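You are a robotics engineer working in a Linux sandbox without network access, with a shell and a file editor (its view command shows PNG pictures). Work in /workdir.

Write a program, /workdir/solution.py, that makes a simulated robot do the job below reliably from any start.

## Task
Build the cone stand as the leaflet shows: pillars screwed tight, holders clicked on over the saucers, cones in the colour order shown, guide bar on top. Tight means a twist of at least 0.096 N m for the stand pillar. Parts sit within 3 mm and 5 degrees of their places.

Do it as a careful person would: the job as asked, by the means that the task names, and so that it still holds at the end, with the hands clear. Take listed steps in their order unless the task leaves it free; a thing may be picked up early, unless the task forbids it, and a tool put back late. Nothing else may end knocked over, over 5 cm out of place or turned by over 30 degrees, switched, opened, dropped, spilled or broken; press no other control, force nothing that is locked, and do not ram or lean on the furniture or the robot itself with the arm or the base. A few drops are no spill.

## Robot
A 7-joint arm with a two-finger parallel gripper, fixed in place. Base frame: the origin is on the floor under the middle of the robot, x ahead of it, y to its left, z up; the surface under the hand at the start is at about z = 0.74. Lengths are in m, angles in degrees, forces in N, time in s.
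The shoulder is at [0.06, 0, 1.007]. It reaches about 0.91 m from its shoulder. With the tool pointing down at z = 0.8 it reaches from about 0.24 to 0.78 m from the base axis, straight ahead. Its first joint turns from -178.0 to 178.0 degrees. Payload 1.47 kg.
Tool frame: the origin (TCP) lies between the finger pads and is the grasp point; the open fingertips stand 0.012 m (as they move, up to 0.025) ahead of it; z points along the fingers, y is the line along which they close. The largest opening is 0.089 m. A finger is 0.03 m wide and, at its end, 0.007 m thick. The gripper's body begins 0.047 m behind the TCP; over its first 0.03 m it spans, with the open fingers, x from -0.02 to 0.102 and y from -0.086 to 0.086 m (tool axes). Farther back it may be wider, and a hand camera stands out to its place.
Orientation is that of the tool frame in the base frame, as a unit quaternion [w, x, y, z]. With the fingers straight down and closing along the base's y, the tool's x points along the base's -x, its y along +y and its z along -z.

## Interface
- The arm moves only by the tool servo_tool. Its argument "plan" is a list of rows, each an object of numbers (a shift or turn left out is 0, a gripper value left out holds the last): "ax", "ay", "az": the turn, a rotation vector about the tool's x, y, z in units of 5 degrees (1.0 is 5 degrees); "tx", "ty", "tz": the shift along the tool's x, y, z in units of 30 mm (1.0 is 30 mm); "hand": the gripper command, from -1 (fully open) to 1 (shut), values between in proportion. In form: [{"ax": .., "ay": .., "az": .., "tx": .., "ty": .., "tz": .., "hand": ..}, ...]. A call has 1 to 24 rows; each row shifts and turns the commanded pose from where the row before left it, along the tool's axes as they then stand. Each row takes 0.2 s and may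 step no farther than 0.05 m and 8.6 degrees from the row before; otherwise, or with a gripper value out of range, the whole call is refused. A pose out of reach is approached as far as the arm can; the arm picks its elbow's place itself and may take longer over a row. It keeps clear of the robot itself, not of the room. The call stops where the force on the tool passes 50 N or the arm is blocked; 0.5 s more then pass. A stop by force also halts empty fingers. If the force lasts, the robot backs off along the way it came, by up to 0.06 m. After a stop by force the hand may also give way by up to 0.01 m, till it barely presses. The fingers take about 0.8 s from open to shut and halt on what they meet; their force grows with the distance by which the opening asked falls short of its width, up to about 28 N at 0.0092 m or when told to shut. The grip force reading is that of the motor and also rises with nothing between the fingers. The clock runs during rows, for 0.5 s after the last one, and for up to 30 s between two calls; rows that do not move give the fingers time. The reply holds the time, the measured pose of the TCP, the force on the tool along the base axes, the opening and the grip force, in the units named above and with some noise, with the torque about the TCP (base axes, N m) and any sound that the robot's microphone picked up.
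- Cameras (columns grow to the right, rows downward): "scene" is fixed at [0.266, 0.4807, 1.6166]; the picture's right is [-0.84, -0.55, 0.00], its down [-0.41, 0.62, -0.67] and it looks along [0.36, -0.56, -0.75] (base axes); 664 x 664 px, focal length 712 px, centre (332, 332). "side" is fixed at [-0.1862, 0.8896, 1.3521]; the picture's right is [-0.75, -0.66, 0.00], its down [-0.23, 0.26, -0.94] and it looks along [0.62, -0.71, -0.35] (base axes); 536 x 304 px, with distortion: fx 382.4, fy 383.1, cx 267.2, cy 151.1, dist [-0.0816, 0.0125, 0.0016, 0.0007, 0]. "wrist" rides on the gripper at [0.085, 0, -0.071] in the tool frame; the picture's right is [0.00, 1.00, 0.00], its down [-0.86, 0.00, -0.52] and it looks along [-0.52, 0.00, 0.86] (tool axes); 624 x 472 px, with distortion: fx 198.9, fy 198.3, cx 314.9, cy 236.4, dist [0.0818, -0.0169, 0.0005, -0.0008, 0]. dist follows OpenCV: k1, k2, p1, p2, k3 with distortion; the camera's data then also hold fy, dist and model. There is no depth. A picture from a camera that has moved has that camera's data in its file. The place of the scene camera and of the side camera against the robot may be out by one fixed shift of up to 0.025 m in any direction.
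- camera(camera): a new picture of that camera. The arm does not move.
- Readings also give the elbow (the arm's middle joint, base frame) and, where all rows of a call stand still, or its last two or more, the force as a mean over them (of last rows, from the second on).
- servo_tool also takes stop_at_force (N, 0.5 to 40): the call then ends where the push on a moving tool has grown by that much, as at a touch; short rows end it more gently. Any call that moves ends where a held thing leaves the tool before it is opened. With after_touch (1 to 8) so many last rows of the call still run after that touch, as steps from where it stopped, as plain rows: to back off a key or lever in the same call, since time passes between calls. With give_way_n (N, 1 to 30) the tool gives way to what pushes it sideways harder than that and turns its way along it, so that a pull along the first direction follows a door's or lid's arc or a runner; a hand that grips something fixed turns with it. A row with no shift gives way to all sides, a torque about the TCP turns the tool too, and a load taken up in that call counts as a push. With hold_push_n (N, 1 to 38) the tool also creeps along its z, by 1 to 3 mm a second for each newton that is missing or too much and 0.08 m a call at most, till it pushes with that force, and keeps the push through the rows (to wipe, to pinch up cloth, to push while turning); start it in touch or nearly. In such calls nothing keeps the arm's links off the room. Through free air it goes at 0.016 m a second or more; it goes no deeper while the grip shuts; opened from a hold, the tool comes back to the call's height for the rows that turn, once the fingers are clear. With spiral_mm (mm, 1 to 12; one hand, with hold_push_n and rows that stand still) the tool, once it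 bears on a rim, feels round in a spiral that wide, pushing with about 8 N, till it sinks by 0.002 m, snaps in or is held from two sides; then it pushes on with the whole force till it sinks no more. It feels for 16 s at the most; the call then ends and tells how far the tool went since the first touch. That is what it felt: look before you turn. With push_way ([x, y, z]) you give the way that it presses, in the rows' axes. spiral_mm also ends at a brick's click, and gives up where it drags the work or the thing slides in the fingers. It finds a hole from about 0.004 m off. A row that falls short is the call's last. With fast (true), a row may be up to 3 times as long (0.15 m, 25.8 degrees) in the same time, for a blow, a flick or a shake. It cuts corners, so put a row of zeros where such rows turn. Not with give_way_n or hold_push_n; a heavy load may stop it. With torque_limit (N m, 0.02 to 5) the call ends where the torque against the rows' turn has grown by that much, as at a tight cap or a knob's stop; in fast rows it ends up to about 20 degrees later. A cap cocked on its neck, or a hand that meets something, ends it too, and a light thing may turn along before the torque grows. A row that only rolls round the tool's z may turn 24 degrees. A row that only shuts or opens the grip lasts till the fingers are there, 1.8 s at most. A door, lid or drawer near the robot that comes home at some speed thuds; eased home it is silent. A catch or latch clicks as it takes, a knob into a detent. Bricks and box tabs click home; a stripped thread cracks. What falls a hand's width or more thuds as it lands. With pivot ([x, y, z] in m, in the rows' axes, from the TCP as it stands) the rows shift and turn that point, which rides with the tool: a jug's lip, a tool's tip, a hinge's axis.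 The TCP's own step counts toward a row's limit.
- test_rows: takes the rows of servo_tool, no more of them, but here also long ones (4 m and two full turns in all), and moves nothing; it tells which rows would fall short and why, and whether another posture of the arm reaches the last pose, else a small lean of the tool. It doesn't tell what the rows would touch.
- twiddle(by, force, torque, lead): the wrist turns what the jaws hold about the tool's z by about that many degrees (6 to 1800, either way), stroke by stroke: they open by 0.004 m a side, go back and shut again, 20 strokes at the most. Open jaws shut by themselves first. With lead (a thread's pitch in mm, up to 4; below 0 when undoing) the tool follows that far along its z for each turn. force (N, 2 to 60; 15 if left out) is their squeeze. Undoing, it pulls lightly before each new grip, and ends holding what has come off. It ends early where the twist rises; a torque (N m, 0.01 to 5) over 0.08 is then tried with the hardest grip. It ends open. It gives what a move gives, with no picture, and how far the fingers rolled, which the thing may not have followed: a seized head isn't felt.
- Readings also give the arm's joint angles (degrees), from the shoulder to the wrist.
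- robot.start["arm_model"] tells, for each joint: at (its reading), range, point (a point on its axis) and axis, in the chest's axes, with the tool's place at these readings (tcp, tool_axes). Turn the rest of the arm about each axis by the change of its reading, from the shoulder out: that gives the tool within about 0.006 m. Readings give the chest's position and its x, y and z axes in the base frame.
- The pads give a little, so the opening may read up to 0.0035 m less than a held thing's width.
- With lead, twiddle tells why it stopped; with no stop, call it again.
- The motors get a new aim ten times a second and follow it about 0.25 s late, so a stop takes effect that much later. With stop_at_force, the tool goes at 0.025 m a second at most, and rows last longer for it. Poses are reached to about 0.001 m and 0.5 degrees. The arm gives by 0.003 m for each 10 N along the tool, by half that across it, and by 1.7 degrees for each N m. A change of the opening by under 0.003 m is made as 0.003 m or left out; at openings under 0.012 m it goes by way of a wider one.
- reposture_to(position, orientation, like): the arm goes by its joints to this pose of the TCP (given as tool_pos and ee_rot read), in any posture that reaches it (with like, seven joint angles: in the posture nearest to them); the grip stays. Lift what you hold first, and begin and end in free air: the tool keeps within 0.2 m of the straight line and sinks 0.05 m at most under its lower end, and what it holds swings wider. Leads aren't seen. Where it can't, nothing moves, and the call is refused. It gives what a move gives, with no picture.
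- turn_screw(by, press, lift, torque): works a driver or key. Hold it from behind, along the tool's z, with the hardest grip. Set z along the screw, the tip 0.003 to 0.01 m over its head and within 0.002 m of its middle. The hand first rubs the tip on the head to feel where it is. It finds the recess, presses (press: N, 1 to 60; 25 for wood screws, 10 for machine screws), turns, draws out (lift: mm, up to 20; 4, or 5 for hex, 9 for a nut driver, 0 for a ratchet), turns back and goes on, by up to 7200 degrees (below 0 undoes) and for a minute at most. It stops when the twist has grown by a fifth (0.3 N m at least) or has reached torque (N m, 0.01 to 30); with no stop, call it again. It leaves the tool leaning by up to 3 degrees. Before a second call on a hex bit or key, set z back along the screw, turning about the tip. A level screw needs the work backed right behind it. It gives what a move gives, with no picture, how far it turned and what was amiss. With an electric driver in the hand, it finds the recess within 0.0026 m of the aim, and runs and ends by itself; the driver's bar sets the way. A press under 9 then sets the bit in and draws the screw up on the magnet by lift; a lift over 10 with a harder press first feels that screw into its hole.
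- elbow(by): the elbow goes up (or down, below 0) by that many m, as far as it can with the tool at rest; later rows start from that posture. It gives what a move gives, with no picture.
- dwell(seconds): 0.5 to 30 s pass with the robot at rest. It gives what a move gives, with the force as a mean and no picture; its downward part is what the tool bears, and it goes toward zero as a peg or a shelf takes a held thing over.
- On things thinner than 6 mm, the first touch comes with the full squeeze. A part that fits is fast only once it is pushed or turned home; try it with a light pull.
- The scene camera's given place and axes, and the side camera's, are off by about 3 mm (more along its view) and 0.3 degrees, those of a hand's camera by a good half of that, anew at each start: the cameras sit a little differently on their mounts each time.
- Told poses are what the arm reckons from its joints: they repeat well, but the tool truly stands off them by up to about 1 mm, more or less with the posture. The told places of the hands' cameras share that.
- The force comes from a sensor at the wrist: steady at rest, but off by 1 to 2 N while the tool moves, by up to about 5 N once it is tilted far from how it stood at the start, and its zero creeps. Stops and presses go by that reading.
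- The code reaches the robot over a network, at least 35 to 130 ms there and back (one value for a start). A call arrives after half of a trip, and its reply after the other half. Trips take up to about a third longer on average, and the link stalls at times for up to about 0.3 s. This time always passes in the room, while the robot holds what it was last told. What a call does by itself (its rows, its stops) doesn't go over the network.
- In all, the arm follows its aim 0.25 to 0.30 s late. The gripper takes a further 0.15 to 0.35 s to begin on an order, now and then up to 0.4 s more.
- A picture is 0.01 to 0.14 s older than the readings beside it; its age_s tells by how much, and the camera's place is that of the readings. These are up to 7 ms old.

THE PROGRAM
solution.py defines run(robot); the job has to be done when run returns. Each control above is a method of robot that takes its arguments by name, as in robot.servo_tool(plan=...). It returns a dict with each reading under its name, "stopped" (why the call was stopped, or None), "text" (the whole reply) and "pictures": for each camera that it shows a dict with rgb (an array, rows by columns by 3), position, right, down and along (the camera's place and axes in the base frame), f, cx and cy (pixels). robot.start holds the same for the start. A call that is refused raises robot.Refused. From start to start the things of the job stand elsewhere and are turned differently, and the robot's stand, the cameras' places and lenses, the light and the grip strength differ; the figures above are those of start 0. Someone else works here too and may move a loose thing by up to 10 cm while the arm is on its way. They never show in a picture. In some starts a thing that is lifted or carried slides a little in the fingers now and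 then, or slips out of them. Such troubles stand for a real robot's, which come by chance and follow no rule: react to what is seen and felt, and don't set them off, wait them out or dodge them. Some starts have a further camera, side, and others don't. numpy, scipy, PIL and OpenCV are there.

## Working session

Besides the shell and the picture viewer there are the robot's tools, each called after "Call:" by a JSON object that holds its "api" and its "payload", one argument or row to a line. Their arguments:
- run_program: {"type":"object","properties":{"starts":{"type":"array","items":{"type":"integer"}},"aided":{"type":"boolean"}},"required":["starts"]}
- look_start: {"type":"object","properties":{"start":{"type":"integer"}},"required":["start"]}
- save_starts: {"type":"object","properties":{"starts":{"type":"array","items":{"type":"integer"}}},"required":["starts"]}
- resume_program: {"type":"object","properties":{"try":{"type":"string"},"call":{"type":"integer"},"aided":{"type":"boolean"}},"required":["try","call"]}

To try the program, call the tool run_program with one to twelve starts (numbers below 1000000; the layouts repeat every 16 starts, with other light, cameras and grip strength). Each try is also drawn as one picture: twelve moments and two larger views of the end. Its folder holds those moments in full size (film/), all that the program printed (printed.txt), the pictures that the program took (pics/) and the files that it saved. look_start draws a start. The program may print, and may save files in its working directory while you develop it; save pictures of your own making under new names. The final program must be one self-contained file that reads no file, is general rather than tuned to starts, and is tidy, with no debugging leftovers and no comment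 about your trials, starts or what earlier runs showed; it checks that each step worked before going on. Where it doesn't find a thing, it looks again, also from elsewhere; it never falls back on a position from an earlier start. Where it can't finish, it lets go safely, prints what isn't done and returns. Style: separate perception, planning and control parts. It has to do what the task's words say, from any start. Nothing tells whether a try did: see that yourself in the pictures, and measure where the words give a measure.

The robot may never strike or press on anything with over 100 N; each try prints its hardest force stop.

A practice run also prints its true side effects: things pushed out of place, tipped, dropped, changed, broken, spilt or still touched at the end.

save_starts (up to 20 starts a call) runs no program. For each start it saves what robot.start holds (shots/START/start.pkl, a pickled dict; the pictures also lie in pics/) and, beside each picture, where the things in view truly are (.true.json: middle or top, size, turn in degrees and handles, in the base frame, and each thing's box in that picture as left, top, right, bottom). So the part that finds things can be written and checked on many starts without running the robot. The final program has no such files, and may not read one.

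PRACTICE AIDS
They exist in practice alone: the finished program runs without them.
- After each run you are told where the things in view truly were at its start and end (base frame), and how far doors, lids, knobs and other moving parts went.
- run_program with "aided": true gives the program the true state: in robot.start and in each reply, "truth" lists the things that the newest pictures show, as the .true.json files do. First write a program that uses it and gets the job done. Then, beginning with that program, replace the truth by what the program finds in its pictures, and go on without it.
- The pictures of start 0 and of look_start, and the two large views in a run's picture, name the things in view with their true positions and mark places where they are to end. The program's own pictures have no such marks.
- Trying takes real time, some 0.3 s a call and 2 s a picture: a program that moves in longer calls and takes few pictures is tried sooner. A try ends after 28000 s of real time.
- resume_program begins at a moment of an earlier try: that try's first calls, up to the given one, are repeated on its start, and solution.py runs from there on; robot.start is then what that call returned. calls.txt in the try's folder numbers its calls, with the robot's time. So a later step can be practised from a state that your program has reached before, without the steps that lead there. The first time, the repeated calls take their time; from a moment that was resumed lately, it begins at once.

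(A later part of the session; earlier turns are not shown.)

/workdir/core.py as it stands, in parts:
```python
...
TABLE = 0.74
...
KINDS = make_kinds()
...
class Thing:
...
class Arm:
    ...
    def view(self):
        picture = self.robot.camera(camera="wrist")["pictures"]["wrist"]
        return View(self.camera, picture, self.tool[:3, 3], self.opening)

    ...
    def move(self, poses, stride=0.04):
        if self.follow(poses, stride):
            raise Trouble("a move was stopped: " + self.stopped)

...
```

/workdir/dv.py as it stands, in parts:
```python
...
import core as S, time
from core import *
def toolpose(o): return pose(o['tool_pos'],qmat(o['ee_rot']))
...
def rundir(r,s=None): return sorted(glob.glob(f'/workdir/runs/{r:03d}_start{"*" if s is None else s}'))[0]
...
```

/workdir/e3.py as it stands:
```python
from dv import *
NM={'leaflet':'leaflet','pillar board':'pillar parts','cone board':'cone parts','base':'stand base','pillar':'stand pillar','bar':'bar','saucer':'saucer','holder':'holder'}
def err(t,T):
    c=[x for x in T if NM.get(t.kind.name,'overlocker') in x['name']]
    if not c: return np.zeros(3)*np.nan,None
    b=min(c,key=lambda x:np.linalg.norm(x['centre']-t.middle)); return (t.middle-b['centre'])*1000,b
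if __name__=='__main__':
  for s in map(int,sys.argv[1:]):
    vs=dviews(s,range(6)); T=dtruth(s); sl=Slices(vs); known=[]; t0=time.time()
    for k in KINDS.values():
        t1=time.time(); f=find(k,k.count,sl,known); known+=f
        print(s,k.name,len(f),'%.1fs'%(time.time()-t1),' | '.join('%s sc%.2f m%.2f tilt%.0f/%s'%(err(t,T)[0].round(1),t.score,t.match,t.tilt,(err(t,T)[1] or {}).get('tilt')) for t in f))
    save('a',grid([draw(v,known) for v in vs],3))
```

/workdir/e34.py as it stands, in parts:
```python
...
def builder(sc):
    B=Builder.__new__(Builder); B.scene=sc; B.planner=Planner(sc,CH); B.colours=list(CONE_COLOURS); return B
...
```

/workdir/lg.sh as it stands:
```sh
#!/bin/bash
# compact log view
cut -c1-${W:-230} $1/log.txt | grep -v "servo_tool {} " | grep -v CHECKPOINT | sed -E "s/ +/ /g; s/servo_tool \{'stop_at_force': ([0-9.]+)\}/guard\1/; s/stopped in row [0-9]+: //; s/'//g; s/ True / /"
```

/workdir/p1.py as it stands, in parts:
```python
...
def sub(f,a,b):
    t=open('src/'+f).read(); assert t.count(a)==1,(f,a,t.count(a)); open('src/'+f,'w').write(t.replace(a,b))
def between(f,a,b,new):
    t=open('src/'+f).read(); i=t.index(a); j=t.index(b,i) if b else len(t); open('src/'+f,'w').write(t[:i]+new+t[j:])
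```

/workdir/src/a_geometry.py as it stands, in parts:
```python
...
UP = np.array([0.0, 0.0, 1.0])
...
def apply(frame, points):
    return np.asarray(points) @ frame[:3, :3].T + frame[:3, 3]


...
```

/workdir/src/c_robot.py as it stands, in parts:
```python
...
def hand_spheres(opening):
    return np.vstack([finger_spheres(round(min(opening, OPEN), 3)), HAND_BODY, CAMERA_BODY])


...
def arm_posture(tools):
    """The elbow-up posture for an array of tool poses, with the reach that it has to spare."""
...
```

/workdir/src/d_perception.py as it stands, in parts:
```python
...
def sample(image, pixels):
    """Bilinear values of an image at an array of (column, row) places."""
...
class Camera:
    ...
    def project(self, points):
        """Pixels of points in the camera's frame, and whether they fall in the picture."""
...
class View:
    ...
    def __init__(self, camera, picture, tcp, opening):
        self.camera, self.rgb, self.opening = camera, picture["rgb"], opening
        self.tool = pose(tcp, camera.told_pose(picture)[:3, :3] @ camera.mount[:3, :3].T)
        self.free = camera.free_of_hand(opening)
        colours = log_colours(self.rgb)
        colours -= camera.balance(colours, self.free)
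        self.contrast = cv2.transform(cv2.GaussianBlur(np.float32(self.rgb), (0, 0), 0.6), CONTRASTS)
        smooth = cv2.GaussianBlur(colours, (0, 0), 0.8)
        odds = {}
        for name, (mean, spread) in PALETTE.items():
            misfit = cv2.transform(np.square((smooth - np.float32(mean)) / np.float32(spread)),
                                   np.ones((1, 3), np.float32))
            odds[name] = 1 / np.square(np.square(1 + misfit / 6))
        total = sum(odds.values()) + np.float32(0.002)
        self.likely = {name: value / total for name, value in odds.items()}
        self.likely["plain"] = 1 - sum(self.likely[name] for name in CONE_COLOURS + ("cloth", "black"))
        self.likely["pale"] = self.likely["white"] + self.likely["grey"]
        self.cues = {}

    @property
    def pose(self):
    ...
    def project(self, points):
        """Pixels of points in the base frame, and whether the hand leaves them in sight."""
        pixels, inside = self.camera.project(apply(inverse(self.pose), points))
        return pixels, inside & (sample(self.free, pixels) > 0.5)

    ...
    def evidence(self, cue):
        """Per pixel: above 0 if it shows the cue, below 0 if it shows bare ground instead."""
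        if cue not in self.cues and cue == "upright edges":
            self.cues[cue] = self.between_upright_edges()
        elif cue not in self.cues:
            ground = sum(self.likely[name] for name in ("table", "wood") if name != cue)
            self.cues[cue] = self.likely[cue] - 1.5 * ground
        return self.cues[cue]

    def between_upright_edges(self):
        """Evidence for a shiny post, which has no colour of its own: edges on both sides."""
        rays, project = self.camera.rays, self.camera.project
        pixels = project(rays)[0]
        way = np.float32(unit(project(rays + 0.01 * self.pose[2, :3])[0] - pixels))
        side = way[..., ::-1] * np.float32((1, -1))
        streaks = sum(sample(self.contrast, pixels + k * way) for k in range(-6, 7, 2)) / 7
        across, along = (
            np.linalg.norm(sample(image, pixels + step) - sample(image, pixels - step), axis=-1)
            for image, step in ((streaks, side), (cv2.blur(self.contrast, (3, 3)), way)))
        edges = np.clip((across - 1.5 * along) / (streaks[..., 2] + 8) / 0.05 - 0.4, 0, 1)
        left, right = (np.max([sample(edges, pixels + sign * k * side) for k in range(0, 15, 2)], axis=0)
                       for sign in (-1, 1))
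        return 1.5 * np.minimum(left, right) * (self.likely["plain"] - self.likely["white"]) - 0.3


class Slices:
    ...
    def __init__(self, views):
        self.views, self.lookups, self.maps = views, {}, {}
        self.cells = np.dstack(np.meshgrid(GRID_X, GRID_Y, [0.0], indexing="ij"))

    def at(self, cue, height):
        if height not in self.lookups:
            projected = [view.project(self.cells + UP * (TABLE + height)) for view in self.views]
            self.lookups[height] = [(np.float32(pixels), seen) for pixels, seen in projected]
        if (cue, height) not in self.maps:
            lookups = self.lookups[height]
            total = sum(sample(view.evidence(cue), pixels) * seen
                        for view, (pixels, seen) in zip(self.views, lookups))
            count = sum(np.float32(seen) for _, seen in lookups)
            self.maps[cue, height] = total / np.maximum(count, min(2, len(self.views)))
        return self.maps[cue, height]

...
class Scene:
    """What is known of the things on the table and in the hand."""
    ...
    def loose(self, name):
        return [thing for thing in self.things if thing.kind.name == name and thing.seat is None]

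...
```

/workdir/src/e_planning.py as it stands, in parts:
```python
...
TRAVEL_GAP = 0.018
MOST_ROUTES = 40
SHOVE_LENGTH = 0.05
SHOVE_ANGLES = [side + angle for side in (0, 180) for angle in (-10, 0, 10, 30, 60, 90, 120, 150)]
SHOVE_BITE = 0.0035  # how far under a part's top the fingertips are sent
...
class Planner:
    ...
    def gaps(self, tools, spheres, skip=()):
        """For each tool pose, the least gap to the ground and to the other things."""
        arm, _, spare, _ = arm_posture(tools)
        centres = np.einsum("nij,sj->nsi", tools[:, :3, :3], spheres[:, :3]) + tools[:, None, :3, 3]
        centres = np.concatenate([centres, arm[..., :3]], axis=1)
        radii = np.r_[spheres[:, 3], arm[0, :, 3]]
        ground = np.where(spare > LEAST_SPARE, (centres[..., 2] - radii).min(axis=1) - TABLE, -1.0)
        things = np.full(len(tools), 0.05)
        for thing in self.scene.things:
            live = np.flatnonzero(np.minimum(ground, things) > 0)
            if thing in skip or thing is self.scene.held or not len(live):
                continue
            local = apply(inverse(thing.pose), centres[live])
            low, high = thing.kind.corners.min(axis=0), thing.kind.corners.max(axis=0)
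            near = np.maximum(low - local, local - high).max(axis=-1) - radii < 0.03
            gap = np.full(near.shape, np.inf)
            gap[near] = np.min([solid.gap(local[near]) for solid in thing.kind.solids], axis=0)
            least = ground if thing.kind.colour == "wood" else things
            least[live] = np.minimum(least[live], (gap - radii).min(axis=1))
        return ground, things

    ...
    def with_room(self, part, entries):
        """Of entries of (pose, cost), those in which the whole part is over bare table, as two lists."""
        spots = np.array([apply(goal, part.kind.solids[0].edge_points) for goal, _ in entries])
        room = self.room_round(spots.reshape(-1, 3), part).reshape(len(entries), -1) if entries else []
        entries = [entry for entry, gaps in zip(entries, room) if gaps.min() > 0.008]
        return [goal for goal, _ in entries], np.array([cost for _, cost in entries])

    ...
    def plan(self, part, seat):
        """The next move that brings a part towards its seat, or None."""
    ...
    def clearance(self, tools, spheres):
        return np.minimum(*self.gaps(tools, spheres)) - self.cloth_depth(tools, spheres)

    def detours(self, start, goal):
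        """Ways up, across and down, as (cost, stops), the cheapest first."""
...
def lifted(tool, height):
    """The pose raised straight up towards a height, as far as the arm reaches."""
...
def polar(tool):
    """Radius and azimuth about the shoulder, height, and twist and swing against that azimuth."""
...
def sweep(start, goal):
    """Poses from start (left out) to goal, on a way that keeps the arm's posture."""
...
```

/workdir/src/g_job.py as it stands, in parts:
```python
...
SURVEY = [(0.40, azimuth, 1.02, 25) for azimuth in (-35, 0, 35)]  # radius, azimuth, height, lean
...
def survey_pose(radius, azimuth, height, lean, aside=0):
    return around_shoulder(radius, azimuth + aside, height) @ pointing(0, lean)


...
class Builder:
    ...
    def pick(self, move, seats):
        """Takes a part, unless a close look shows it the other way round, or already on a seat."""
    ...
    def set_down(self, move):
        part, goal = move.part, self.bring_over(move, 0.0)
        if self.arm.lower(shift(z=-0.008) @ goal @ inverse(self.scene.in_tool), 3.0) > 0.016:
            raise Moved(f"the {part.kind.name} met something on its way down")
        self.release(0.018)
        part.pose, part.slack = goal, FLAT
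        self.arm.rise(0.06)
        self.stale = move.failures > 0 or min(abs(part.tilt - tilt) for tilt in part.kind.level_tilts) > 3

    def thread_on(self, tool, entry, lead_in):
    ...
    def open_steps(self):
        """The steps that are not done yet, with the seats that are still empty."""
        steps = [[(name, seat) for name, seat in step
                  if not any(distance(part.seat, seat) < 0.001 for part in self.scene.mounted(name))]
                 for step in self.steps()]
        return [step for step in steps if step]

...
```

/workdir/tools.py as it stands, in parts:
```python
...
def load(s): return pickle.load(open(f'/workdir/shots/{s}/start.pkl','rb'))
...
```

```bash
cd /workdir && cat > p2.py <<'E'
from p1 import *
sub('g_job.py','''        self.stale = move.failures > 0 or min(abs(part.tilt - tilt) for tilt in part.kind.level_tilts) > 3
''','''        may_topple = min(abs(part.tilt - tilt) for tilt in part.kind.level_tilts) > 3
        self.stale = may_topple or move.failures > 0
''')
E
python p2.py; sed -i 's/^from core import \*/from core import *\ndef wrap(angle): return (angle + 180.0) % 360.0 - 180.0/' e8.py; python build.py dev.py; timeout 500 python e34.py 0 5 2>&1 | tail -6 | cut -c1-200
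```

```text
0 True 38s pil0.0^10 pil1.6^5 sau1.8^14 sau1.3^10 sau1.8^12 hol*4.2^4 hol0.8^10 hol*3.6^4 hol0.2^10 [J6 5 J7 117] [J6 4 J7 154] hol*5.0^3 hol0.8^10 con0.2^10 con0.7^10 con0.7^10 bar0.6^23
5 True 41s pil0.0^6 pil1.6^5 sau1.8^10 sau1.2^10 sau2.0^10 hol*3.6^4 hol0.6^10 hol*5.0^3 hol*3.5^3 hol0.2^10 hol*5.0^4 hol*3.4^3 hol0.8^10 con0.2^10 con0.6^16 con0.8^10 bar0.5^23
```

Call:
{"api": "run_program", "payload": {
  "starts": [34,35,37,38,39,40,41,42,43,44,45,47],
  "aided": true
}}

```text
start 34: the simulator could not run this start; take another

start 35: the simulator could not run this start; take another

start 37: the simulator could not run this start; take another

start 38: the simulator could not run this start; take another

start 39: the program ran to its end; ended at 1873 s after 729 calls; force stops 0; side effects: none; picture: runs/038_start39/film.png
truly, at the start (base frame, m): cone stand base middle [0.557, 0.049, 0.774], turned 5.0 degrees; cone saucer middle [0.521, 0.221, 0.755], turned 158.0 degrees; overlocker cone middle [0.746, 0.373, 0.799], turned -123.0 degrees; cone saucer middle [0.617, 0.25, 0.755], turned 90.0 degrees; overlocker cone middle [0.487, 0.335, 0.799], turned -132.0 degrees; cone saucer middle [0.712, 0.25, 0.755], turned 90.0 degrees; overlocker cone middle [0.618, 0.456, 0.775], turned 4.0 degrees; thread guide bar middle [0.617, -0.355, 0.761], turned 0.0 degrees; stand pillar middle [0.637, -0.285, 0.839], turned 90.0 degrees; stand pillar middle [0.717, -0.285, 0.839], turned 90.0 degrees; cone holder middle [0.495, -0.266, 0.764], turned -87.0 degrees; cone holder middle [0.606, -0.183, 0.764], turned 39.0 degrees; cone holder middle [0.566, -0.259, 0.764], turned 73.0 degrees; cone parts board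 middle [0.617, 0.3, 0.744], turned -90.0 degrees; blue sample shorts middle [0.599, 0.543, 0.769], its own corners (two of the hem, then the upper outer ends) [[0.558, 0.503, 0.741], [0.685, 0.531, 0.742], [0.65, 0.581, 0.741], [0.514, 0.59, 0.741]], the middle of its top edge [0.602, 0.652, 0.743], 24% lying open
truly, at the end (base frame, m): cone stand base middle [0.557, 0.048, 0.774], turned 5.0 degrees; cone saucer middle [0.632, 0.06, 0.762], turned 93.0 degrees; overlocker cone middle [0.483, 0.046, 0.81], turned 48.0 degrees; cone saucer middle [0.483, 0.047, 0.762], turned 116.0 degrees; overlocker cone middle [0.557, 0.053, 0.81], turned 180.0 degrees; cone saucer middle [0.557, 0.054, 0.762], turned 74.0 degrees; overlocker cone middle [0.633, 0.061, 0.81], turned -115.0 degrees; thread guide bar middle [0.557, 0.053, 0.925], turned 5.0 degrees; stand pillar middle [0.684, 0.065, 0.846], turned -77.0 degrees; stand pillar middle [0.43, 0.042, 0.846], turned 99.0 degrees; cone holder middle [0.632, 0.06, 0.785], turned 18.0 degrees; cone holder middle [0.482, 0.047, 0.785], turned -135.0 degrees; cone holder middle [0.557, 0.053, 0.785], turned -53.0 degrees; cone stand leaflet middle [0.862, 0.011, 0.873], turned -90.0 degrees; cone parts board middle [0.617, 0.3, 0.744], turned -90.0 degrees
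32 T stopped in row 22: the held thing left the tool; t
85 T there is no clear way for the hand
99 T there is no clear way for the hand
113 T there is no clear way for the hand
127 T there is no clear way for the hand
141 T there is no clear way for the hand
184 T the hand met something on its way to the pillar
394 T stopped in row 7: the held thing left the tool; th
484 T stopped in row 20: the held thing left the tool; t
608 T stopped in row 5: the held thing left the tool; th
610 T there is no clear way for the hand
636 T stopped in row 7: the held thing left the tool; th
The cone stand is built.
end 729 {}

start 40: the simulator could not run this start; take another

start 41: the program ran to its end; ended at 1391 s after 638 calls; force stops 0; side effects: none; picture: runs/038_start41/film.png
truly, at the start (base frame, m): cone stand base middle [0.681, -0.036, 0.774], turned -85.0 degrees; cone saucer middle [0.484, 0.176, 0.755], turned 108.0 degrees; overlocker cone middle [0.722, 0.335, 0.799], turned 69.0 degrees; cone saucer middle [0.609, 0.224, 0.755], turned 178.0 degrees; overlocker cone middle [0.389, 0.289, 0.763], turned -88.0 degrees; cone saucer middle [0.712, 0.2, 0.755], turned 90.0 degrees; overlocker cone middle [0.571, 0.345, 0.799], turned 26.0 degrees; thread guide bar middle [0.617, -0.405, 0.761], turned 0.0 degrees; stand pillar middle [0.637, -0.335, 0.839], turned 90.0 degrees; stand pillar middle [0.717, -0.335, 0.839], turned 90.0 degrees; cone holder middle [0.558, -0.281, 0.764], turned 36.0 degrees; cone holder middle [0.502, -0.176, 0.755], turned 49.0 degrees; cone holder middle [0.711, -0.243, 0.764], turned -4.0 degrees; cone parts board middle [0.617, 0.25, 0.744], turned -90.0 degrees; blue sample shorts middle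 [0.599, 0.493, 0.771], its own corners (two of the hem, then the upper outer ends) [[0.558, 0.453, 0.741], [0.685, 0.481, 0.742], [0.649, 0.531, 0.741], [0.514, 0.54, 0.741]], the middle of its top edge [0.603, 0.601, 0.744], 23% lying open
truly, at the end (base frame, m): cone stand base middle [0.681, -0.036, 0.774], turned -85.0 degrees; cone saucer middle [0.68, 0.039, 0.762], turned 147.0 degrees; overlocker cone middle [0.681, 0.039, 0.81], turned 105.0 degrees; cone saucer middle [0.693, -0.11, 0.762], turned 100.0 degrees; overlocker cone middle [0.687, -0.035, 0.81], turned -28.0 degrees; cone saucer middle [0.686, -0.035, 0.762], turned 33.0 degrees; overlocker cone middle [0.693, -0.111, 0.81], turned -123.0 degrees; thread guide bar middle [0.686, -0.035, 0.925], turned -85.0 degrees; stand pillar middle [0.697, -0.164, 0.846], turned 28.0 degrees; stand pillar middle [0.676, 0.092, 0.846], turned 100.0 degrees; cone holder middle [0.686, -0.036, 0.785], turned -112.0 degrees; cone holder middle [0.68, 0.039, 0.785], turned -50.0 degrees; cone holder middle [0.692, -0.111, 0.785], turned 168.0 degrees; cone stand leaflet middle [0.862, -0.039, 0.873], turned -90.0 degrees
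32 T stopped in row 22: the held thing left the tool; t
99 T the base is not where it was
192 T the pillar did not go on
223 T the pillar is not where it was
444 T stopped in row 18: the held thing left the tool; t
559 T stopped in row 19: the held thing left the tool; t
The cone stand is built.
end 638 {}

start 42: the simulator could not run this start; take another

start 43: the program ran to its end; ended at 1209 s after 522 calls; force stops 0; side effects: none; picture: runs/038_start43/film.png
truly, at the start (base frame, m): cone stand base middle [0.589, 0.012, 0.774], turned -110.0 degrees; cone saucer middle [0.522, 0.25, 0.755], turned 90.0 degrees; overlocker cone middle [0.741, 0.334, 0.799], turned -41.0 degrees; cone saucer middle [0.617, 0.25, 0.755], turned 90.0 degrees; overlocker cone middle [0.522, 0.35, 0.799], turned 90.0 degrees; cone saucer middle [0.7, 0.224, 0.755], turned -108.0 degrees; overlocker cone middle [0.604, 0.322, 0.799], turned -84.0 degrees; thread guide bar middle [0.62, -0.365, 0.761], turned 0.0 degrees; stand pillar middle [0.64, -0.295, 0.839], turned 90.0 degrees; stand pillar middle [0.72, -0.296, 0.839], turned 90.0 degrees; cone holder middle [0.508, -0.28, 0.764], turned -75.0 degrees; cone holder middle [0.579, -0.229, 0.764], turned -161.0 degrees; cone holder middle [0.669, -0.247, 0.764], turned -62.0 degrees; pillar parts board middle [0.62, -0.29, 0.749], turned -90.0 degrees
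truly, at the end (base frame, m): cone stand base middle [0.589, 0.012, 0.774], turned -110.0 degrees; cone saucer middle [0.594, 0.009, 0.762], turned 151.0 degrees; overlocker cone middle [0.621, 0.081, 0.81], turned -42.0 degrees; cone saucer middle [0.569, -0.061, 0.762], turned -42.0 degrees; overlocker cone middle [0.594, 0.01, 0.81], turned 78.0 degrees; cone saucer middle [0.619, 0.08, 0.762], turned -87.0 degrees; overlocker cone middle [0.569, -0.062, 0.81], turned 165.0 degrees; thread guide bar middle [0.594, 0.009, 0.925], turned 70.0 degrees; stand pillar middle [0.638, 0.13, 0.846], turned 106.0 degrees; stand pillar middle [0.551, -0.11, 0.846], turned 73.0 degrees; cone holder middle [0.569, -0.061, 0.785], turned -107.0 degrees; cone holder middle [0.62, 0.081, 0.785], turned -135.0 degrees; cone holder middle [0.594, 0.01, 0.785], turned 111.0 degrees; cone stand leaflet middle [0.868, -0.002, 0.873], turned -90.0 degrees
100 T stopped in row 4: the held thing left the tool; th
198 T stopped in row 21: the held thing left the tool; t
347 T stopped in row 18: the held thing left the tool; t
375 T stopped in row 10: the held thing left the tool; t
The cone stand is built.
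end 522 {}

start 44: the program did not end by itself; ended at 47 s after 19 calls; force stops 0; side effects: none; picture: runs/038_start44/film.png
truly, at the start (base frame, m): cone stand base middle [0.581, 0.082, 0.774], turned 168.0 degrees; cone saucer middle [0.489, 0.297, 0.755], turned -44.0 degrees; overlocker cone middle [0.728, 0.382, 0.799], turned -142.0 degrees; cone saucer middle [0.629, 0.292, 0.755], turned 121.0 degrees; overlocker cone middle [0.522, 0.4, 0.799], turned 90.0 degrees; cone saucer middle [0.712, 0.3, 0.755], turned 90.0 degrees; overlocker cone middle [0.617, 0.378, 0.799], turned -1.0 degrees; thread guide bar middle [0.617, -0.305, 0.761], turned 0.0 degrees; stand pillar middle [0.637, -0.235, 0.839], turned 90.0 degrees; stand pillar middle [0.717, -0.235, 0.839], turned 90.0 degrees; cone holder middle [0.628, -0.15, 0.764], turned -88.0 degrees; cone holder middle [0.704, -0.178, 0.764], turned 143.0 degrees; cone holder middle [0.543, -0.253, 0.764], turned -72.0 degrees; cone parts board middle [0.617, 0.35, 0.744], turned -90.0 degrees; blue sample shorts middle [0.6, 0.593, 0.771], its own corners (two of the hem, then the upper outer ends) [[0.558, 0.553, 0.741], [0.685, 0.581, 0.742], [0.65, 0.63, 0.741], [0.514, 0.64, 0.741]], the middle of its top edge [0.603, 0.701, 0.744], 23% lying open
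truly, at the end (base frame, m): cone stand base middle [0.581, 0.082, 0.774], turned 168.0 degrees; cone saucer middle [0.489, 0.297, 0.755], turned -44.0 degrees; overlocker cone middle [0.728, 0.382, 0.799], turned -142.0 degrees; cone saucer middle [0.629, 0.292, 0.755], turned 121.0 degrees; overlocker cone middle [0.522, 0.4, 0.799], turned 90.0 degrees; cone saucer middle [0.712, 0.3, 0.755], turned 90.0 degrees; overlocker cone middle [0.617, 0.378, 0.799], turned -1.0 degrees; thread guide bar middle [0.617, -0.305, 0.761], turned 0.0 degrees; stand pillar middle [0.637, -0.235, 0.839], turned 90.0 degrees; stand pillar middle [0.717, -0.235, 0.839], turned 90.0 degrees; cone holder middle [0.628, -0.15, 0.764], turned -88.0 degrees; cone holder middle [0.704, -0.178, 0.764], turned 143.0 degrees; cone holder middle [0.543, -0.253, 0.764], turned -72.0 degrees; cone stand leaflet middle [0.862, 0.06, 0.873], turned -90.0 degrees; pillar parts board middle [0.617, -0.23, 0.749], turned -90.0 degrees; cone parts board middle [0.617, 0.35, 0.744], turned -90.0 degrees

start 45: the program did not end by itself; ended at 42 s after 19 calls; force stops 0; side effects: none; picture: runs/038_start45/film.png
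truly, at the start (base frame, m): cone stand base middle [0.572, -0.081, 0.774], turned -18.0 degrees; cone saucer middle [0.482, 0.112, 0.755], turned 66.0 degrees; overlocker cone middle [0.825, 0.255, 0.763], turned 66.0 degrees; cone saucer middle [0.603, 0.108, 0.755], turned 179.0 degrees; overlocker cone middle [0.488, 0.277, 0.799], turned 104.0 degrees; cone saucer middle [0.683, 0.134, 0.755], turned -85.0 degrees; overlocker cone middle [0.597, 0.252, 0.799], turned -125.0 degrees; thread guide bar middle [0.617, -0.455, 0.761], turned 0.0 degrees; stand pillar middle [0.637, -0.385, 0.839], turned 90.0 degrees; stand pillar middle [0.717, -0.385, 0.839], turned 90.0 degrees; cone holder middle [0.666, -0.333, 0.764], turned -118.0 degrees; cone holder middle [0.513, -0.17, 0.755], turned 136.0 degrees; cone holder middle [0.712, -0.224, 0.755], turned 40.0 degrees
truly, at the end (base frame, m): cone stand base middle [0.572, -0.081, 0.774], turned -18.0 degrees; cone saucer middle [0.482, 0.112, 0.755], turned 66.0 degrees; overlocker cone middle [0.825, 0.255, 0.763], turned 66.0 degrees; cone saucer middle [0.603, 0.108, 0.755], turned 179.0 degrees; overlocker cone middle [0.488, 0.277, 0.799], turned 104.0 degrees; cone saucer middle [0.683, 0.134, 0.755], turned -85.0 degrees; overlocker cone middle [0.597, 0.252, 0.799], turned -125.0 degrees; thread guide bar middle [0.617, -0.455, 0.761], turned 0.0 degrees; stand pillar middle [0.637, -0.385, 0.839], turned 90.0 degrees; stand pillar middle [0.717, -0.385, 0.839], turned 90.0 degrees; cone holder middle [0.666, -0.333, 0.764], turned -118.0 degrees; cone holder middle [0.513, -0.17, 0.755], turned 136.0 degrees; cone holder middle [0.712, -0.224, 0.755], turned 40.0 degrees; cone stand leaflet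 middle [0.862, -0.089, 0.873], turned -90.0 degrees; pillar parts board middle [0.617, -0.38, 0.749], turned -90.0 degrees; cone parts board middle [0.608, 0.191, 0.744], turned -88.0 degrees

start 47: the program ran to its end; ended at 1001 s after 441 calls; force stops 0; side effects: none; picture: runs/038_start47/film.png
truly, at the start (base frame, m): cone stand base middle [0.578, 0.061, 0.774], turned 8.0 degrees; cone saucer middle [0.485, 0.293, 0.755], turned 66.0 degrees; overlocker cone middle [0.755, 0.391, 0.799], turned 164.0 degrees; cone saucer middle [0.614, 0.292, 0.755], turned 91.0 degrees; overlocker cone middle [0.496, 0.389, 0.799], turned -138.0 degrees; cone saucer middle [0.709, 0.294, 0.755], turned 91.0 degrees; overlocker cone middle [0.653, 0.493, 0.768], turned 179.0 degrees; thread guide bar middle [0.617, -0.305, 0.761], turned 0.0 degrees; stand pillar middle [0.637, -0.235, 0.839], turned 90.0 degrees; stand pillar middle [0.717, -0.235, 0.839], turned 90.0 degrees; cone holder middle [0.566, -0.096, 0.755], turned 141.0 degrees; cone holder middle [0.577, -0.2, 0.764], turned -126.0 degrees; cone holder middle [0.526, -0.065, 0.755], turned -14.0 degrees
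truly, at the end (base frame, m): cone stand base middle [0.578, 0.061, 0.774], turned 8.0 degrees; cone saucer middle [0.651, 0.077, 0.762], turned 85.0 degrees; overlocker cone middle [0.502, 0.054, 0.81], turned 8.0 degrees; cone saucer middle [0.503, 0.054, 0.762], turned 27.0 degrees; overlocker cone middle [0.577, 0.065, 0.81], turned 174.0 degrees; cone saucer middle [0.577, 0.065, 0.762], turned 60.0 degrees; overlocker cone middle [0.651, 0.077, 0.81], turned 24.0 degrees; thread guide bar middle [0.577, 0.066, 0.925], turned 8.0 degrees; stand pillar middle [0.45, 0.047, 0.846], turned 106.0 degrees; stand pillar middle [0.704, 0.085, 0.846], turned 105.0 degrees; cone holder middle [0.651, 0.077, 0.785], turned 89.0 degrees; cone holder middle [0.503, 0.055, 0.785], turned -116.0 degrees; cone holder middle [0.577, 0.066, 0.785], turned -97.0 degrees; cone stand leaflet middle [0.862, 0.061, 0.873], turned -90.0 degrees; cone parts board middle [0.613, 0.342, 0.744], turned -89.0 degrees
The cone stand is built.
end 441 {}
```

```bash
cd /workdir; ls -la --time-style=full-iso runs/ | grep 038; for s in 44 45; do echo "== $s"; ls runs/038_start$s | tr '\n' ' '; echo; tail -5 runs/038_start$s/printed.txt; tail -4 runs/038_start$s/log.txt | cut -c1-200; tail -3 runs/038_start$s/calls.txt | cut -c1-200; done; free -g; nproc; df -h /workdir /tmp | cat; du -sh runs; ps aux --sort=-%mem | head -5 | cut -c1-160
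```

```text
drwxr-xr-x  3 agent agent  4096 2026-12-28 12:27:26.038099275 +0000 023_start4
drwxr-xr-x  4 agent agent  4096 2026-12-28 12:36:23.038121925 +0000 024_start9
drwxr-xr-x  4 agent agent  4096 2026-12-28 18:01:21.238944327 +0000 038_start34
drwxr-xr-x  4 agent agent  4096 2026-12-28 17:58:47.970937862 +0000 038_start35
drwxr-xr-x  4 agent agent  4096 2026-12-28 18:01:19.718944263 +0000 038_start37
drwxr-xr-x  4 agent agent  4096 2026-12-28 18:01:20.106944279 +0000 038_start38
drwxr-xr-x  4 agent agent  4096 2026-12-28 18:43:32.555051093 +0000 038_start39
drwxr-xr-x  4 agent agent  4096 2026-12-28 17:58:47.142937827 +0000 038_start40
drwxr-xr-x  4 agent agent  4096 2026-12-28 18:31:00.503019373 +0000 038_start41
drwxr-xr-x  4 agent agent  4096 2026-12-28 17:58:49.386937922 +0000 038_start42
drwxr-xr-x  4 agent agent  4096 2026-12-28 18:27:39.083010878 +0000 038_start43
drwxr-xr-x  4 agent agent  4096 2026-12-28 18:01:14.662944049 +0000 038_start44
drwxr-xr-x  4 agent agent  4096 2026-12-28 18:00:55.770943253 +0000 038_start45
drwxr-xr-x  4 agent agent  4096 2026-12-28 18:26:04.947006907 +0000 038_start47
== 44
calls.txt film film.png joints.txt log.txt pics printed.txt solution.py v001.pkl v002.pkl v003.pkl v004.pkl v005.pkl v006.pkl v007.pkl v008.pkl v009.pkl 
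   1    3.6      reposture_to {} [0.4041, 0.2413, 1.0603] F [0.2, 0.1, -0.1] w 0.0887 J2 -12 J3 1 J7 0 
  13   24.7 STOCK v1-6 missing [] base 0.28
17 42.5 s camera
18 46.5 s servo_tool
19 46.7 s camera
== 45
calls.txt film film.png joints.txt log.txt pics printed.txt solution.py v001.pkl v002.pkl v003.pkl v004.pkl v005.pkl v006.pkl v007.pkl v008.pkl 
   1    3.2      reposture_to {} [0.4594, -0.1316, 1.0601] F [-0.4, 0.1, 0.3] w 0.0888 J2 -11 J3 0 J7 -0 
  13   22.1 STOCK v1-6 missing [] base 0.51
17 38.2 s camera
18 42.1 s servo_tool
19 42.1 s camera
               total        used        free      shared  buff/cache   available
Mem:               3           0           3           0           0           3
Swap:              0           0           0
2
Filesystem      Size  Used Avail Use% Mounted on
/dev/vda        252G  8.5G   73G  11% /
/dev/vda        252G  8.5G   73G  11% /
7.0G	runs
USER       PID %CPU %MEM    VSZ   RSS TTY      STAT START   TIME COMMAND
root         1  0.4  0.3  66296 14240 ?        S<Ll 01:51   4:10 /process_api --firecracker-init --addr 0.0.0.0:2024 --max-ws-buffer-size 32768 --block-local-co
agent     4778  0.0  0.1   7112  4220 ?        R    19:12   0:00 ps aux --sort=-%mem
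agent     4780  0.0  0.0   7696  3356 ?        S    19:12   0:00 cut -c1-160
```

```bash
cd /workdir && (dmesg 2>&1 | grep -i -E "oom|killed|permitted" | tail -5 | cut -c1-200); for s in 34 35 37 38 40 42; do echo "== $s: $(ls runs/038_start$s | wc -l) files; $(tail -1 runs/038_start$s/log.txt 2>/dev/null | cut -c1-100)"; done; grep END runs/038_start{39,41,43,47}/log.txt; free -m | head -2; cat e8.py | head -40
```

```text
== 34: 14 files;   13   25.1 STOCK v1-6 missing [] base 0.48
== 35: 11 files;    1    3.5      reposture_to {} [0.456, 0.1414, 1.0599] F [0.1, -0.3, 0.0] w 0.0888 J2 -11 J3 -0 J7
== 37: 14 files;   13   22.9 STOCK v1-6 missing [] base 0.34
== 38: 14 files;   13   23.0 STOCK v1-6 missing [] base 0.48
== 40: 11 files;    1    3.6      reposture_to {} [0.404, -0.2415, 1.0601] F [0.3, 0.0, 0.0] w 0.0887 J2 -11 J3 -1 J7
== 42: 11 files;    1    3.7      reposture_to {} [0.415, -0.2243, 1.0597] F [0.1, -0.2, -0.1] w 0.0888 J2 -12 J3 -0 
runs/038_start39/log.txt: 729 1873.1 END real 2687 s cpu 265
runs/038_start41/log.txt: 638 1391.0 END real 1957 s cpu 195
runs/038_start43/log.txt: 522 1208.8 END real 1759 s cpu 168
runs/038_start47/log.txt: 441 1001.0 END real 1630 s cpu 125
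               total        used        free      shared  buff/cache   available
Mem:            3984         297        3767          13          87        3687
from dv import *
import e3
for s in map(int,sys.argv[1:]):
    vs=dviews(s,range(9)); T=dtruth(s); t0=time.time(); sc=Scene(); sc.take_stock(vs[:6]); sc.calibrate(vs); sc.take_stock(vs)
    e,b=e3.err(sc.one('base'),T)
    print('S',s,'%.0fs'%(time.time()-t0),sc.missing(),'base',e.round(1),'yaw %.1f'%wrap(bearing(sc.one('base').pose[:,0])-b['yaw']),''.join(c[0] for c in read_colour_order(sc.one('leaflet'),vs) or '?'),'minmatch',' '.join('%s%.2f'%(k[:3],min(t.match for t in sc.things if k in t.kind.name)) for k in('leaf','board','bar','saucer','holder',' cone','pillar')))
    for t in sc.things[1:]:
        e,b=e3.err(t,T)
        if np.abs(e[:2]).max()>2.2 or (abs(e[2])>2.2 and 'board' not in t.kind.name) or abs(t.tilt-b['tilt'])>4.5 or t.match<.2: print('   ',t.kind.name,e.round(1),'m%.2f tilt %.0f/%d'%(t.match,t.tilt,b['tilt']))
    pickle.dump(([(t.kind.name,t.pose,t.slack) for t in sc.things],sc.bare_table,sc.cloth_height),open(f'v/s{s}.pkl','wb'))
```

```bash
cd /workdir && W=170 ./lg.sh runs/038_start39 | awk '$1>=28 && $1<=200' | grep -v "lowered\|guard" | head -90
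```

```text
 31 127.4 v12 held s0.30 pillar m0.37 err [-0.3 0.3 0.6] tilt 0/0 <- [-0.3 0.4 0.5] tilt 0/0
 32 133.0 TROUBLE a move was stopped: the held thing left the tool; the commanded pose is now the measured one
 46 161.7 STOCK v13-18 missing [] base 0.56
 46 161.7 pillar m0.57 err [-0.9 -1.5 1.4] tilt 90/90 [ 0.348 -0.037 0.749]
 46 161.7 pillar m0.34 err [-0.6 -0.1 0. ] tilt 0/0 [ 0.716 -0.285 0.839]
 46 161.7 PICK pillar [ 0.716 -0.285 0.839] mount cost 0.5 lean 7 w 0.017
 49 177.8 v19 refine pillar m0.43 err [-0.5 -0.1 0. ] tilt 0/0
 51 179.5 v20 refine pillar m0.42 err [-0.8 0.1 0. ] tilt 0/0
 58 191.6 v21 held s0.36 pillar m0.45 err [-0.6 -0.3 -1.2] tilt 0/0 <- [-0.6 -0.3 -1.2] tilt 0/0
 60 197.1 v22 held s0.25 pillar m0.32 err [-1.3 0.2 -0.5] tilt 0/0 <- [-1.4 0.2 -0.4] tilt 0/0
 60 197.1 v22 track base m0.53 err [-0.3 -0.8 -0. ] tilt 0/0 yaw 0.3
 62 200.4 v23 held s0.25 pillar m0.32 err [-1.3 -0.7 -1. ] tilt 0/0 <- [-1.3 -0.7 -1. ] tilt 0/0
 62 200.4 v23 track base m0.53 err [-0.3 -0.9 -0.1] tilt 0/0 yaw 0.3
 77 221.0 v24 track base m0.55 err [ 0.2 -1. -0.1] tilt 0/0 yaw 0.2
 79 291.7 twiddle {by: 1800, force: 15, torque: 0.13, lead: 1.25} [0.4294, 0.0411, 0.902] F [0.2, 0.1, 0.1] w 0.0264 J2 -30 J3 62 J7 176 fingers rolled: 11
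 80 327.6 twiddle {by: 1800, force: 15, torque: 0.13, lead: 1.25} [0.4293, 0.0414, 0.9016] F [0.1, 0.0, 0.0] w 0.026 J2 -18 J3 38 J7 104 fingers rolled: 30
 82 329.7 v25 track base m0.53 err [-0.9 -0.1 -0.1] tilt 0/0 yaw 0.2
 82 329.7 PICK pillar [ 0.348 -0.037 0.749] mount cost 2.0 lean 40 w 0.018
 84 336.4 reposture_to {} [0.4772, 0.0467, 1.06] F [0.1, 0.1, 0.1] w 0.0264 J2 -11 J3 0 J7 -0 
 85 337.9 TROUBLE there is no clear way for the hand
 98 363.9 STOCK v26-31 missing [] base 0.53
 98 363.9 pillar m0.29 err [-0.7 -1.7 1.3] tilt 90/90 [ 0.348 -0.037 0.749]
 98 363.9 PICK pillar [ 0.348 -0.037 0.749] mount cost 2.0 lean 40 w 0.018
 99 376.7 TROUBLE there is no clear way for the hand
 112 402.1 STOCK v32-37 missing [] base 0.53
 112 402.1 pillar m0.32 err [ 0.1 -1.1 1.3] tilt 90/90 [ 0.349 -0.036 0.749]
 112 402.1 PICK pillar [ 0.349 -0.036 0.749] mount cost 2.0 lean 40 w 0.018
 113 416.5 TROUBLE there is no clear way for the hand
 126 442.0 STOCK v38-43 missing [] base 0.53
 126 442.0 pillar m0.41 err [ 0.1 -1.9 1.3] tilt 90/90 [ 0.349 -0.037 0.749]
 126 442.0 PICK pillar [ 0.349 -0.037 0.749] mount cost 2.0 lean 40 w 0.018
 127 455.5 TROUBLE there is no clear way for the hand
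 140 481.3 STOCK v44-49 missing [] base 0.53
 140 481.3 pillar m0.27 err [-0.8 -1.4 1.3] tilt 90/90 [ 0.348 -0.036 0.749]
 140 481.3 PICK pillar [ 0.348 -0.036 0.749] mount cost 2.0 lean 40 w 0.018
 141 495.1 TROUBLE there is no clear way for the hand
 154 520.5 STOCK v50-55 missing [] base 0.53
 154 520.5 pillar m0.39 err [-0.3 0.1 0.8] tilt 90/90 [ 0.349 -0.035 0.749]
 154 520.5 PICK pillar [ 0.349 -0.035 0.749] rest cost 5.0 lean 3 w 0.018
 157 539.1 v56 refine pillar m0.37 err [-0.1 -0.1 0.8] tilt 90/90
 159 541.5 v57 refine pillar m0.21 err [-0. 4.3 0.8] tilt 90/90
 159 541.5 ends False [np.float64(0.16), np.float64(0.12)]
 165 552.6 v58 held s0.14 pillar m0.16 err [-0.7 -0.3 -0. ] tilt 90/90 <- [-0.7 -0.4 -0.1] tilt 90/90
 167 558.0 v59 held s0.17 pillar m0.24 err [0.6 0. 1.4] tilt 82/90 <- [-0.2 0.5 0.2] tilt 90/90
 170 563.1 v60 held s0.22 pillar m0.32 err [ 1.4 0. -5.1] tilt 92/98 <- [ 0.5 0.3 -8.6] tilt 90/98
 176 572.8 PICK pillar [ 0.336 -0.317 0.75 ] mount cost 1.3 lean 40 w 0.018
 180 582.6 v61 refine pillar m0.17 err [ 0.6 14.1 1.8] tilt 90/90
 182 585.3 v62 refine pillar m0.19 err [ 1. 13.9 1.8] tilt 90/90
 182 585.3 ends False [np.float64(0.17), np.float64(0.0)]
 184 590.5 TROUBLE the hand met something on its way to the pillar
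 188 601.7 reposture_to {} [0.4038, -0.2408, 1.0607] F [0.1, 0.0, -0.2] w 0.0372 J2 -12 J3 -2 J7 0 
 200 624.0 STOCK v63-68 missing [] base 0.53
 200 624.0 pillar m0.44 err [-0.8 -0.2 0.6] tilt 90/90 [ 0.334 -0.327 0.749]
 200 624.0 PICK pillar [ 0.334 -0.327 0.749] mount cost 1.4 lean 40 w 0.018
```

```bash
cd /workdir && cat > p2.py <<'E'
from p1 import *
D='d_perception.py'
sub(D,'''        self.cues = {}

''','''
''')
between(D,'''        if cue not in self.cues and cue == "upright edges":''','''        """Evidence for a shiny post''','''        if cue == "upright edges":
            return self.between_upright_edges
        return self.likely[cue] - 1.5 * sum(self.likely[name] for name in ("table", "wood") if name != cue)

    @functools.cached_property
    def between_upright_edges(self):
''')
sub(D,'''        return self.likely[cue] - 1.5 * sum(self.likely[name] for name in ("table", "wood") if name != cue)
''','''        ground = sum(self.likely[name] for name in ("table", "wood") if name != cue)
        return self.likely[cue] - 1.5 * ground
''')
sub(D,'''        self.views, self.lookups, self.maps = views, {}, {}
''','''        self.views, self.maps = views, {}
''')
between(D,'''        if height not in self.lookups:''','''            total = sum(sample(view.evidence''','''        if (cue, height) not in self.maps:
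            lookups = [view.project(self.cells + UP * (TABLE + height)) for view in self.views]
''')
P='e_planning.py'
sub(P,'''        """For each tool pose, the least gap to the ground and to the other things."""
''','''        """For each tool pose, the least gap to the ground and to the other things."""
        if len(tools) > BATCH:
            return np.hstack([self.gaps(tools[first:first + BATCH], spheres, skip)
                              for first in range(0, len(tools), BATCH)])
''')
sub(P,'''MOST_ROUTES = 40
''','''MOST_ROUTES = 40
BATCH = 150  # tool poses that are checked at a time
''')
E
python p2.py; python e46.py; sed -n 1,45p e34.py; grep -n "def vload" -A14 *.py | head -30
```

```text
start peak MB 92 now 92
9 views peak MB 277 now 276
stock6 peak MB 369 now 349
cal peak MB 369 now 349
stock9 peak MB 382 now 360
fallen peak MB 393 now 363
37.271764278411865
plan pillar peak MB 393 now 363
plan saucer peak MB 393 now 363
plan holder peak MB 636 now 353
plan bar peak MB 636 now 353
from dv import *
CH=Chain(load(0),toolpose(load(0)))
def scene(s):
    th,b,c=pickle.load(open(f'v/s{s}.pkl','rb')); sc=Scene(); sc.things=[Thing(KINDS[k],P,slack=sl) for k,P,sl in th]; sc.bare_table,sc.cloth_height=b,c; return sc
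def builder(sc):
    B=Builder.__new__(Builder); B.scene=sc; B.planner=Planner(sc,CH); B.colours=list(CONE_COLOURS); return B
def go(pl,st,tool,goal,op,down,log):
    if abs(st[0][2])>30 and not pl.scene.held:
        f=free_pose(tool); st[0]=CH.track([bearing(f[:3,3]-SHOULDER),-10,0,110,0,50,0],[f]*8)[-1]; tool=f
    legs=pl.route(tool,goal,op,st[0])
    if legs is None: return None
    tr=CH.track(st[0],sum(legs,[])+stepwise(goal,down,.02)); st[0]=tr[-1]
    if tr[:,5].min()<8 or np.abs(tr[:,6]).max()>170: log.append('[J6 %.0f J7 %.0f]'%(tr[:,5].min(),np.abs(tr[:,6]).max()))
    return legs
def simulate(B,tool,log,most=40):
    st=[CH.track([-35,-10,0,110,0,50,0],[tool]*8)[-1]]
    sc,pl=B.scene,B.planner; hs=[]
    for _ in range(most):
        if not B.open_steps(): return True
        seats=B.open_steps()[0]; first={n:s for n,s in seats[::-1]}
        ms=[pl.plan(p,s) for n,s in first.items() for p in sc.loose(n)]
        if not any(ms): log.append('NO PLAN '+seats[0][0]); return False
        m=min(filter(None,ms),key=lambda m:m.cost); p=m.part
        if go(pl,st,tool,lifted(m.pick,m.pick[2,3]+.11),m.opening,[m.pick,lifted(m.pick,m.pick[2,3]+.04)],log) is None: log.append('NO ROUTE to'); return False
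        p.pose=m.pick@m.grip.in_tool; sc.grasp(p,m.pick); goal=pl.goal_of(m)
        if goal is None: log.append('NO GOAL'); return False
        t=goal@inverse(sc.in_tool); nm=family(p.kind); e=0 if m.goals else ENTRY_HEIGHTS[nm]-m.seat[2,3]
        legs=go(pl,st,lifted(m.pick,m.pick[2,3]+.04),lifted(t,t[2,3]+e+.035),m.grip.width,[t,lifted(t,t[2,3]+.07)],log)
        if legs is None: log.append('NO ROUTE'); return False
        low=max(apply(x@sc.in_tool,p.kind.corners)[:,2].min() for l in legs for x in l)-TABLE
        log.append('%s%s%.1f^%d'%(nm[:3],'*' if m.goals else '',m.cost,low*100))
        sc.release(t); p.pose=goal; tool=lifted(t,t[2,3]+.07)
        if not m.goals:
            p.seat=inverse(sc.one('base').pose)@goal
            if nm=='holder' and pl.press_pose(goal,p) is None: log.append('NO PRESS'); return False
        elif nm=='saucer' and 45<p.tilt<135: p.pose=on_table(p.kind,p.middle*(1,1,0)+UP*TABLE,0,0)
if __name__=='__main__':
  for s in map(int,sys.argv[1:]):
    log=[]; t0=time.time(); ok=simulate(builder(scene(s)),survey_pose(*SURVEY[0]),log); print(s,ok,'%.0fs'%(time.time()-t0),' '.join(log),flush=True)
dv.py:50:def vload(r,n,s=None):
dv.py-51-    d=pickle.load(open(f'{rundir(r,s)}/v{n:03d}.pkl','rb')); cam=Camera(d['pic'],d['tool']); cam.mount,cam.error,cam.table_colour=d['mount'],d['error'],d['table']
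dv.py-52-    v=View(cam,d['pic'],d['tcp'],d['opening']); sc=Scene()
dv.py-53-    for k,P,sl,se,h in d['things']:
dv.py-54-        t=Thing(KINDS[k],P,slack=sl,seat=se); sc.things.append(t)
dv.py-55-        if h: sc.held=t; sc.in_tool=sc.as_grasped=d['in_tool']; t.pose=v.tool@sc.in_tool
dv.py-56-    cs=sorted(glob.glob(f'{rundir(r,s)}/c0*.pkl'))
dv.py-57-    if cs: c=pickle.load(open(cs[0],'rb')); sc.bare_table,sc.cloth_height=c['bare'],c['cloth']
dv.py-58-    return v,sc,d
```

```bash
cd /workdir && cat > p2.py <<'E'
from p1 import *
P='e_planning.py'
sub(P,'''        spots = np.array([apply(goal, part.kind.solids[0].edge_points) for goal, _ in entries])
''','''        edges = part.kind.solids[0].edge_points
        spots = np.array([apply(goal, edges[::1 + len(edges) // 100]) for goal, _ in entries])
''')
E
python p2.py; python e46.py | tail -3; cat > e47.py <<'E'
from e34 import *
def ck(r,s,c):
    d=pickle.load(open(f'{rundir(r,s)}/c{c:04d}.pkl','rb')); sc=Scene(); sc.bare_table,sc.cloth_height=d['bare'],d['cloth']
    sc.things=[Thing(KINDS[k],P,slack=sl,seat=se) for k,P,sl,se,h in d['things']]; B=builder(sc); B.colours=d['colours']; return B
if __name__=='__main__':
    B=ck(38,39,98); sc,pl=B.scene,B.planner; p=sc.loose('pillar')[0]; m=pl.plan(p,B.open_steps()[0][0][1])
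    print(m.pick.round(2), polar(m.pick).round(2), m.opening)
    for h in (0,.02,.04,.06,.08,.11):
        t=lifted(m.pick,m.pick[2,3]+h); a=arm_posture(t[None]); print(h,t[2,3].round(3),a.spare.round(3),a.last_joint.round(),np.round(pl.gaps(t[None],hand_spheres(m.opening)),4).ravel())
    goal=lifted(m.pick,m.pick[2,3]+.11); start=survey_pose(*SURVEY[-1]); sp=hand_spheres(m.opening)
    for cost,stops in pl.detours(start,goal)[::25]:
        legs=[sweep(a,b) for a,b in zip(stops,stops[1:])]; poses=np.array([stops[1]]+legs[1]+legs[2]+legs[3]); a=arm_posture(poses)
        print('%.2f'%cost,stops[1][2,3].round(2),stops[4][2,3].round(2),np.abs(np.diff(a.last_joint)).max().round(),a.spare.min().round(3),pl.clearance(poses,sp).min().round(3))
E
python e47.py
```

```text
plan saucer peak MB 411 now 372
plan holder peak MB 417 now 356
plan bar peak MB 417 now 356
[[ 0.76 -0.04  0.64  0.31]
 [-0.06 -1.    0.01 -0.04]
 [ 0.64 -0.05 -0.77  0.77]
 [ 0.    0.    0.    1.  ]] [ 0.25 -8.29  0.77  5.06  0.12 -0.69  0.  ] 0.038
0 0.771 [0.014] [-96.] [0.0017 0.0082]
0.02 0.791 [0.015] [-76.] [0.0217 0.0139]
0.04 0.811 [0.011] [-41.] [0.0417 0.0273]
0.06 0.808 [0.014] [-55.] [0.0386 0.0253]
0.08 0.811 [0.011] [-41.] [0.0417 0.0273]
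0.11 0.811 [0.011] [-41.] [0.0417 0.0273]
0.89 1.0 0.81 58.0 -0.023 -1.0
1.02 1.0 0.81 73.0 -0.108 -1.0
1.17 1.01 0.81 73.0 -0.108 -1.0
1.34 1.0 0.81 77.0 -0.071 -1.0
1.42 1.11 0.81 73.0 -0.108 -1.0
1.50 1.0 0.81 50.0 -0.089 -1.0
1.61 1.18 0.81 73.0 -0.108 -1.0
1.82 1.11 0.81 81.0 -0.089 -1.0
```

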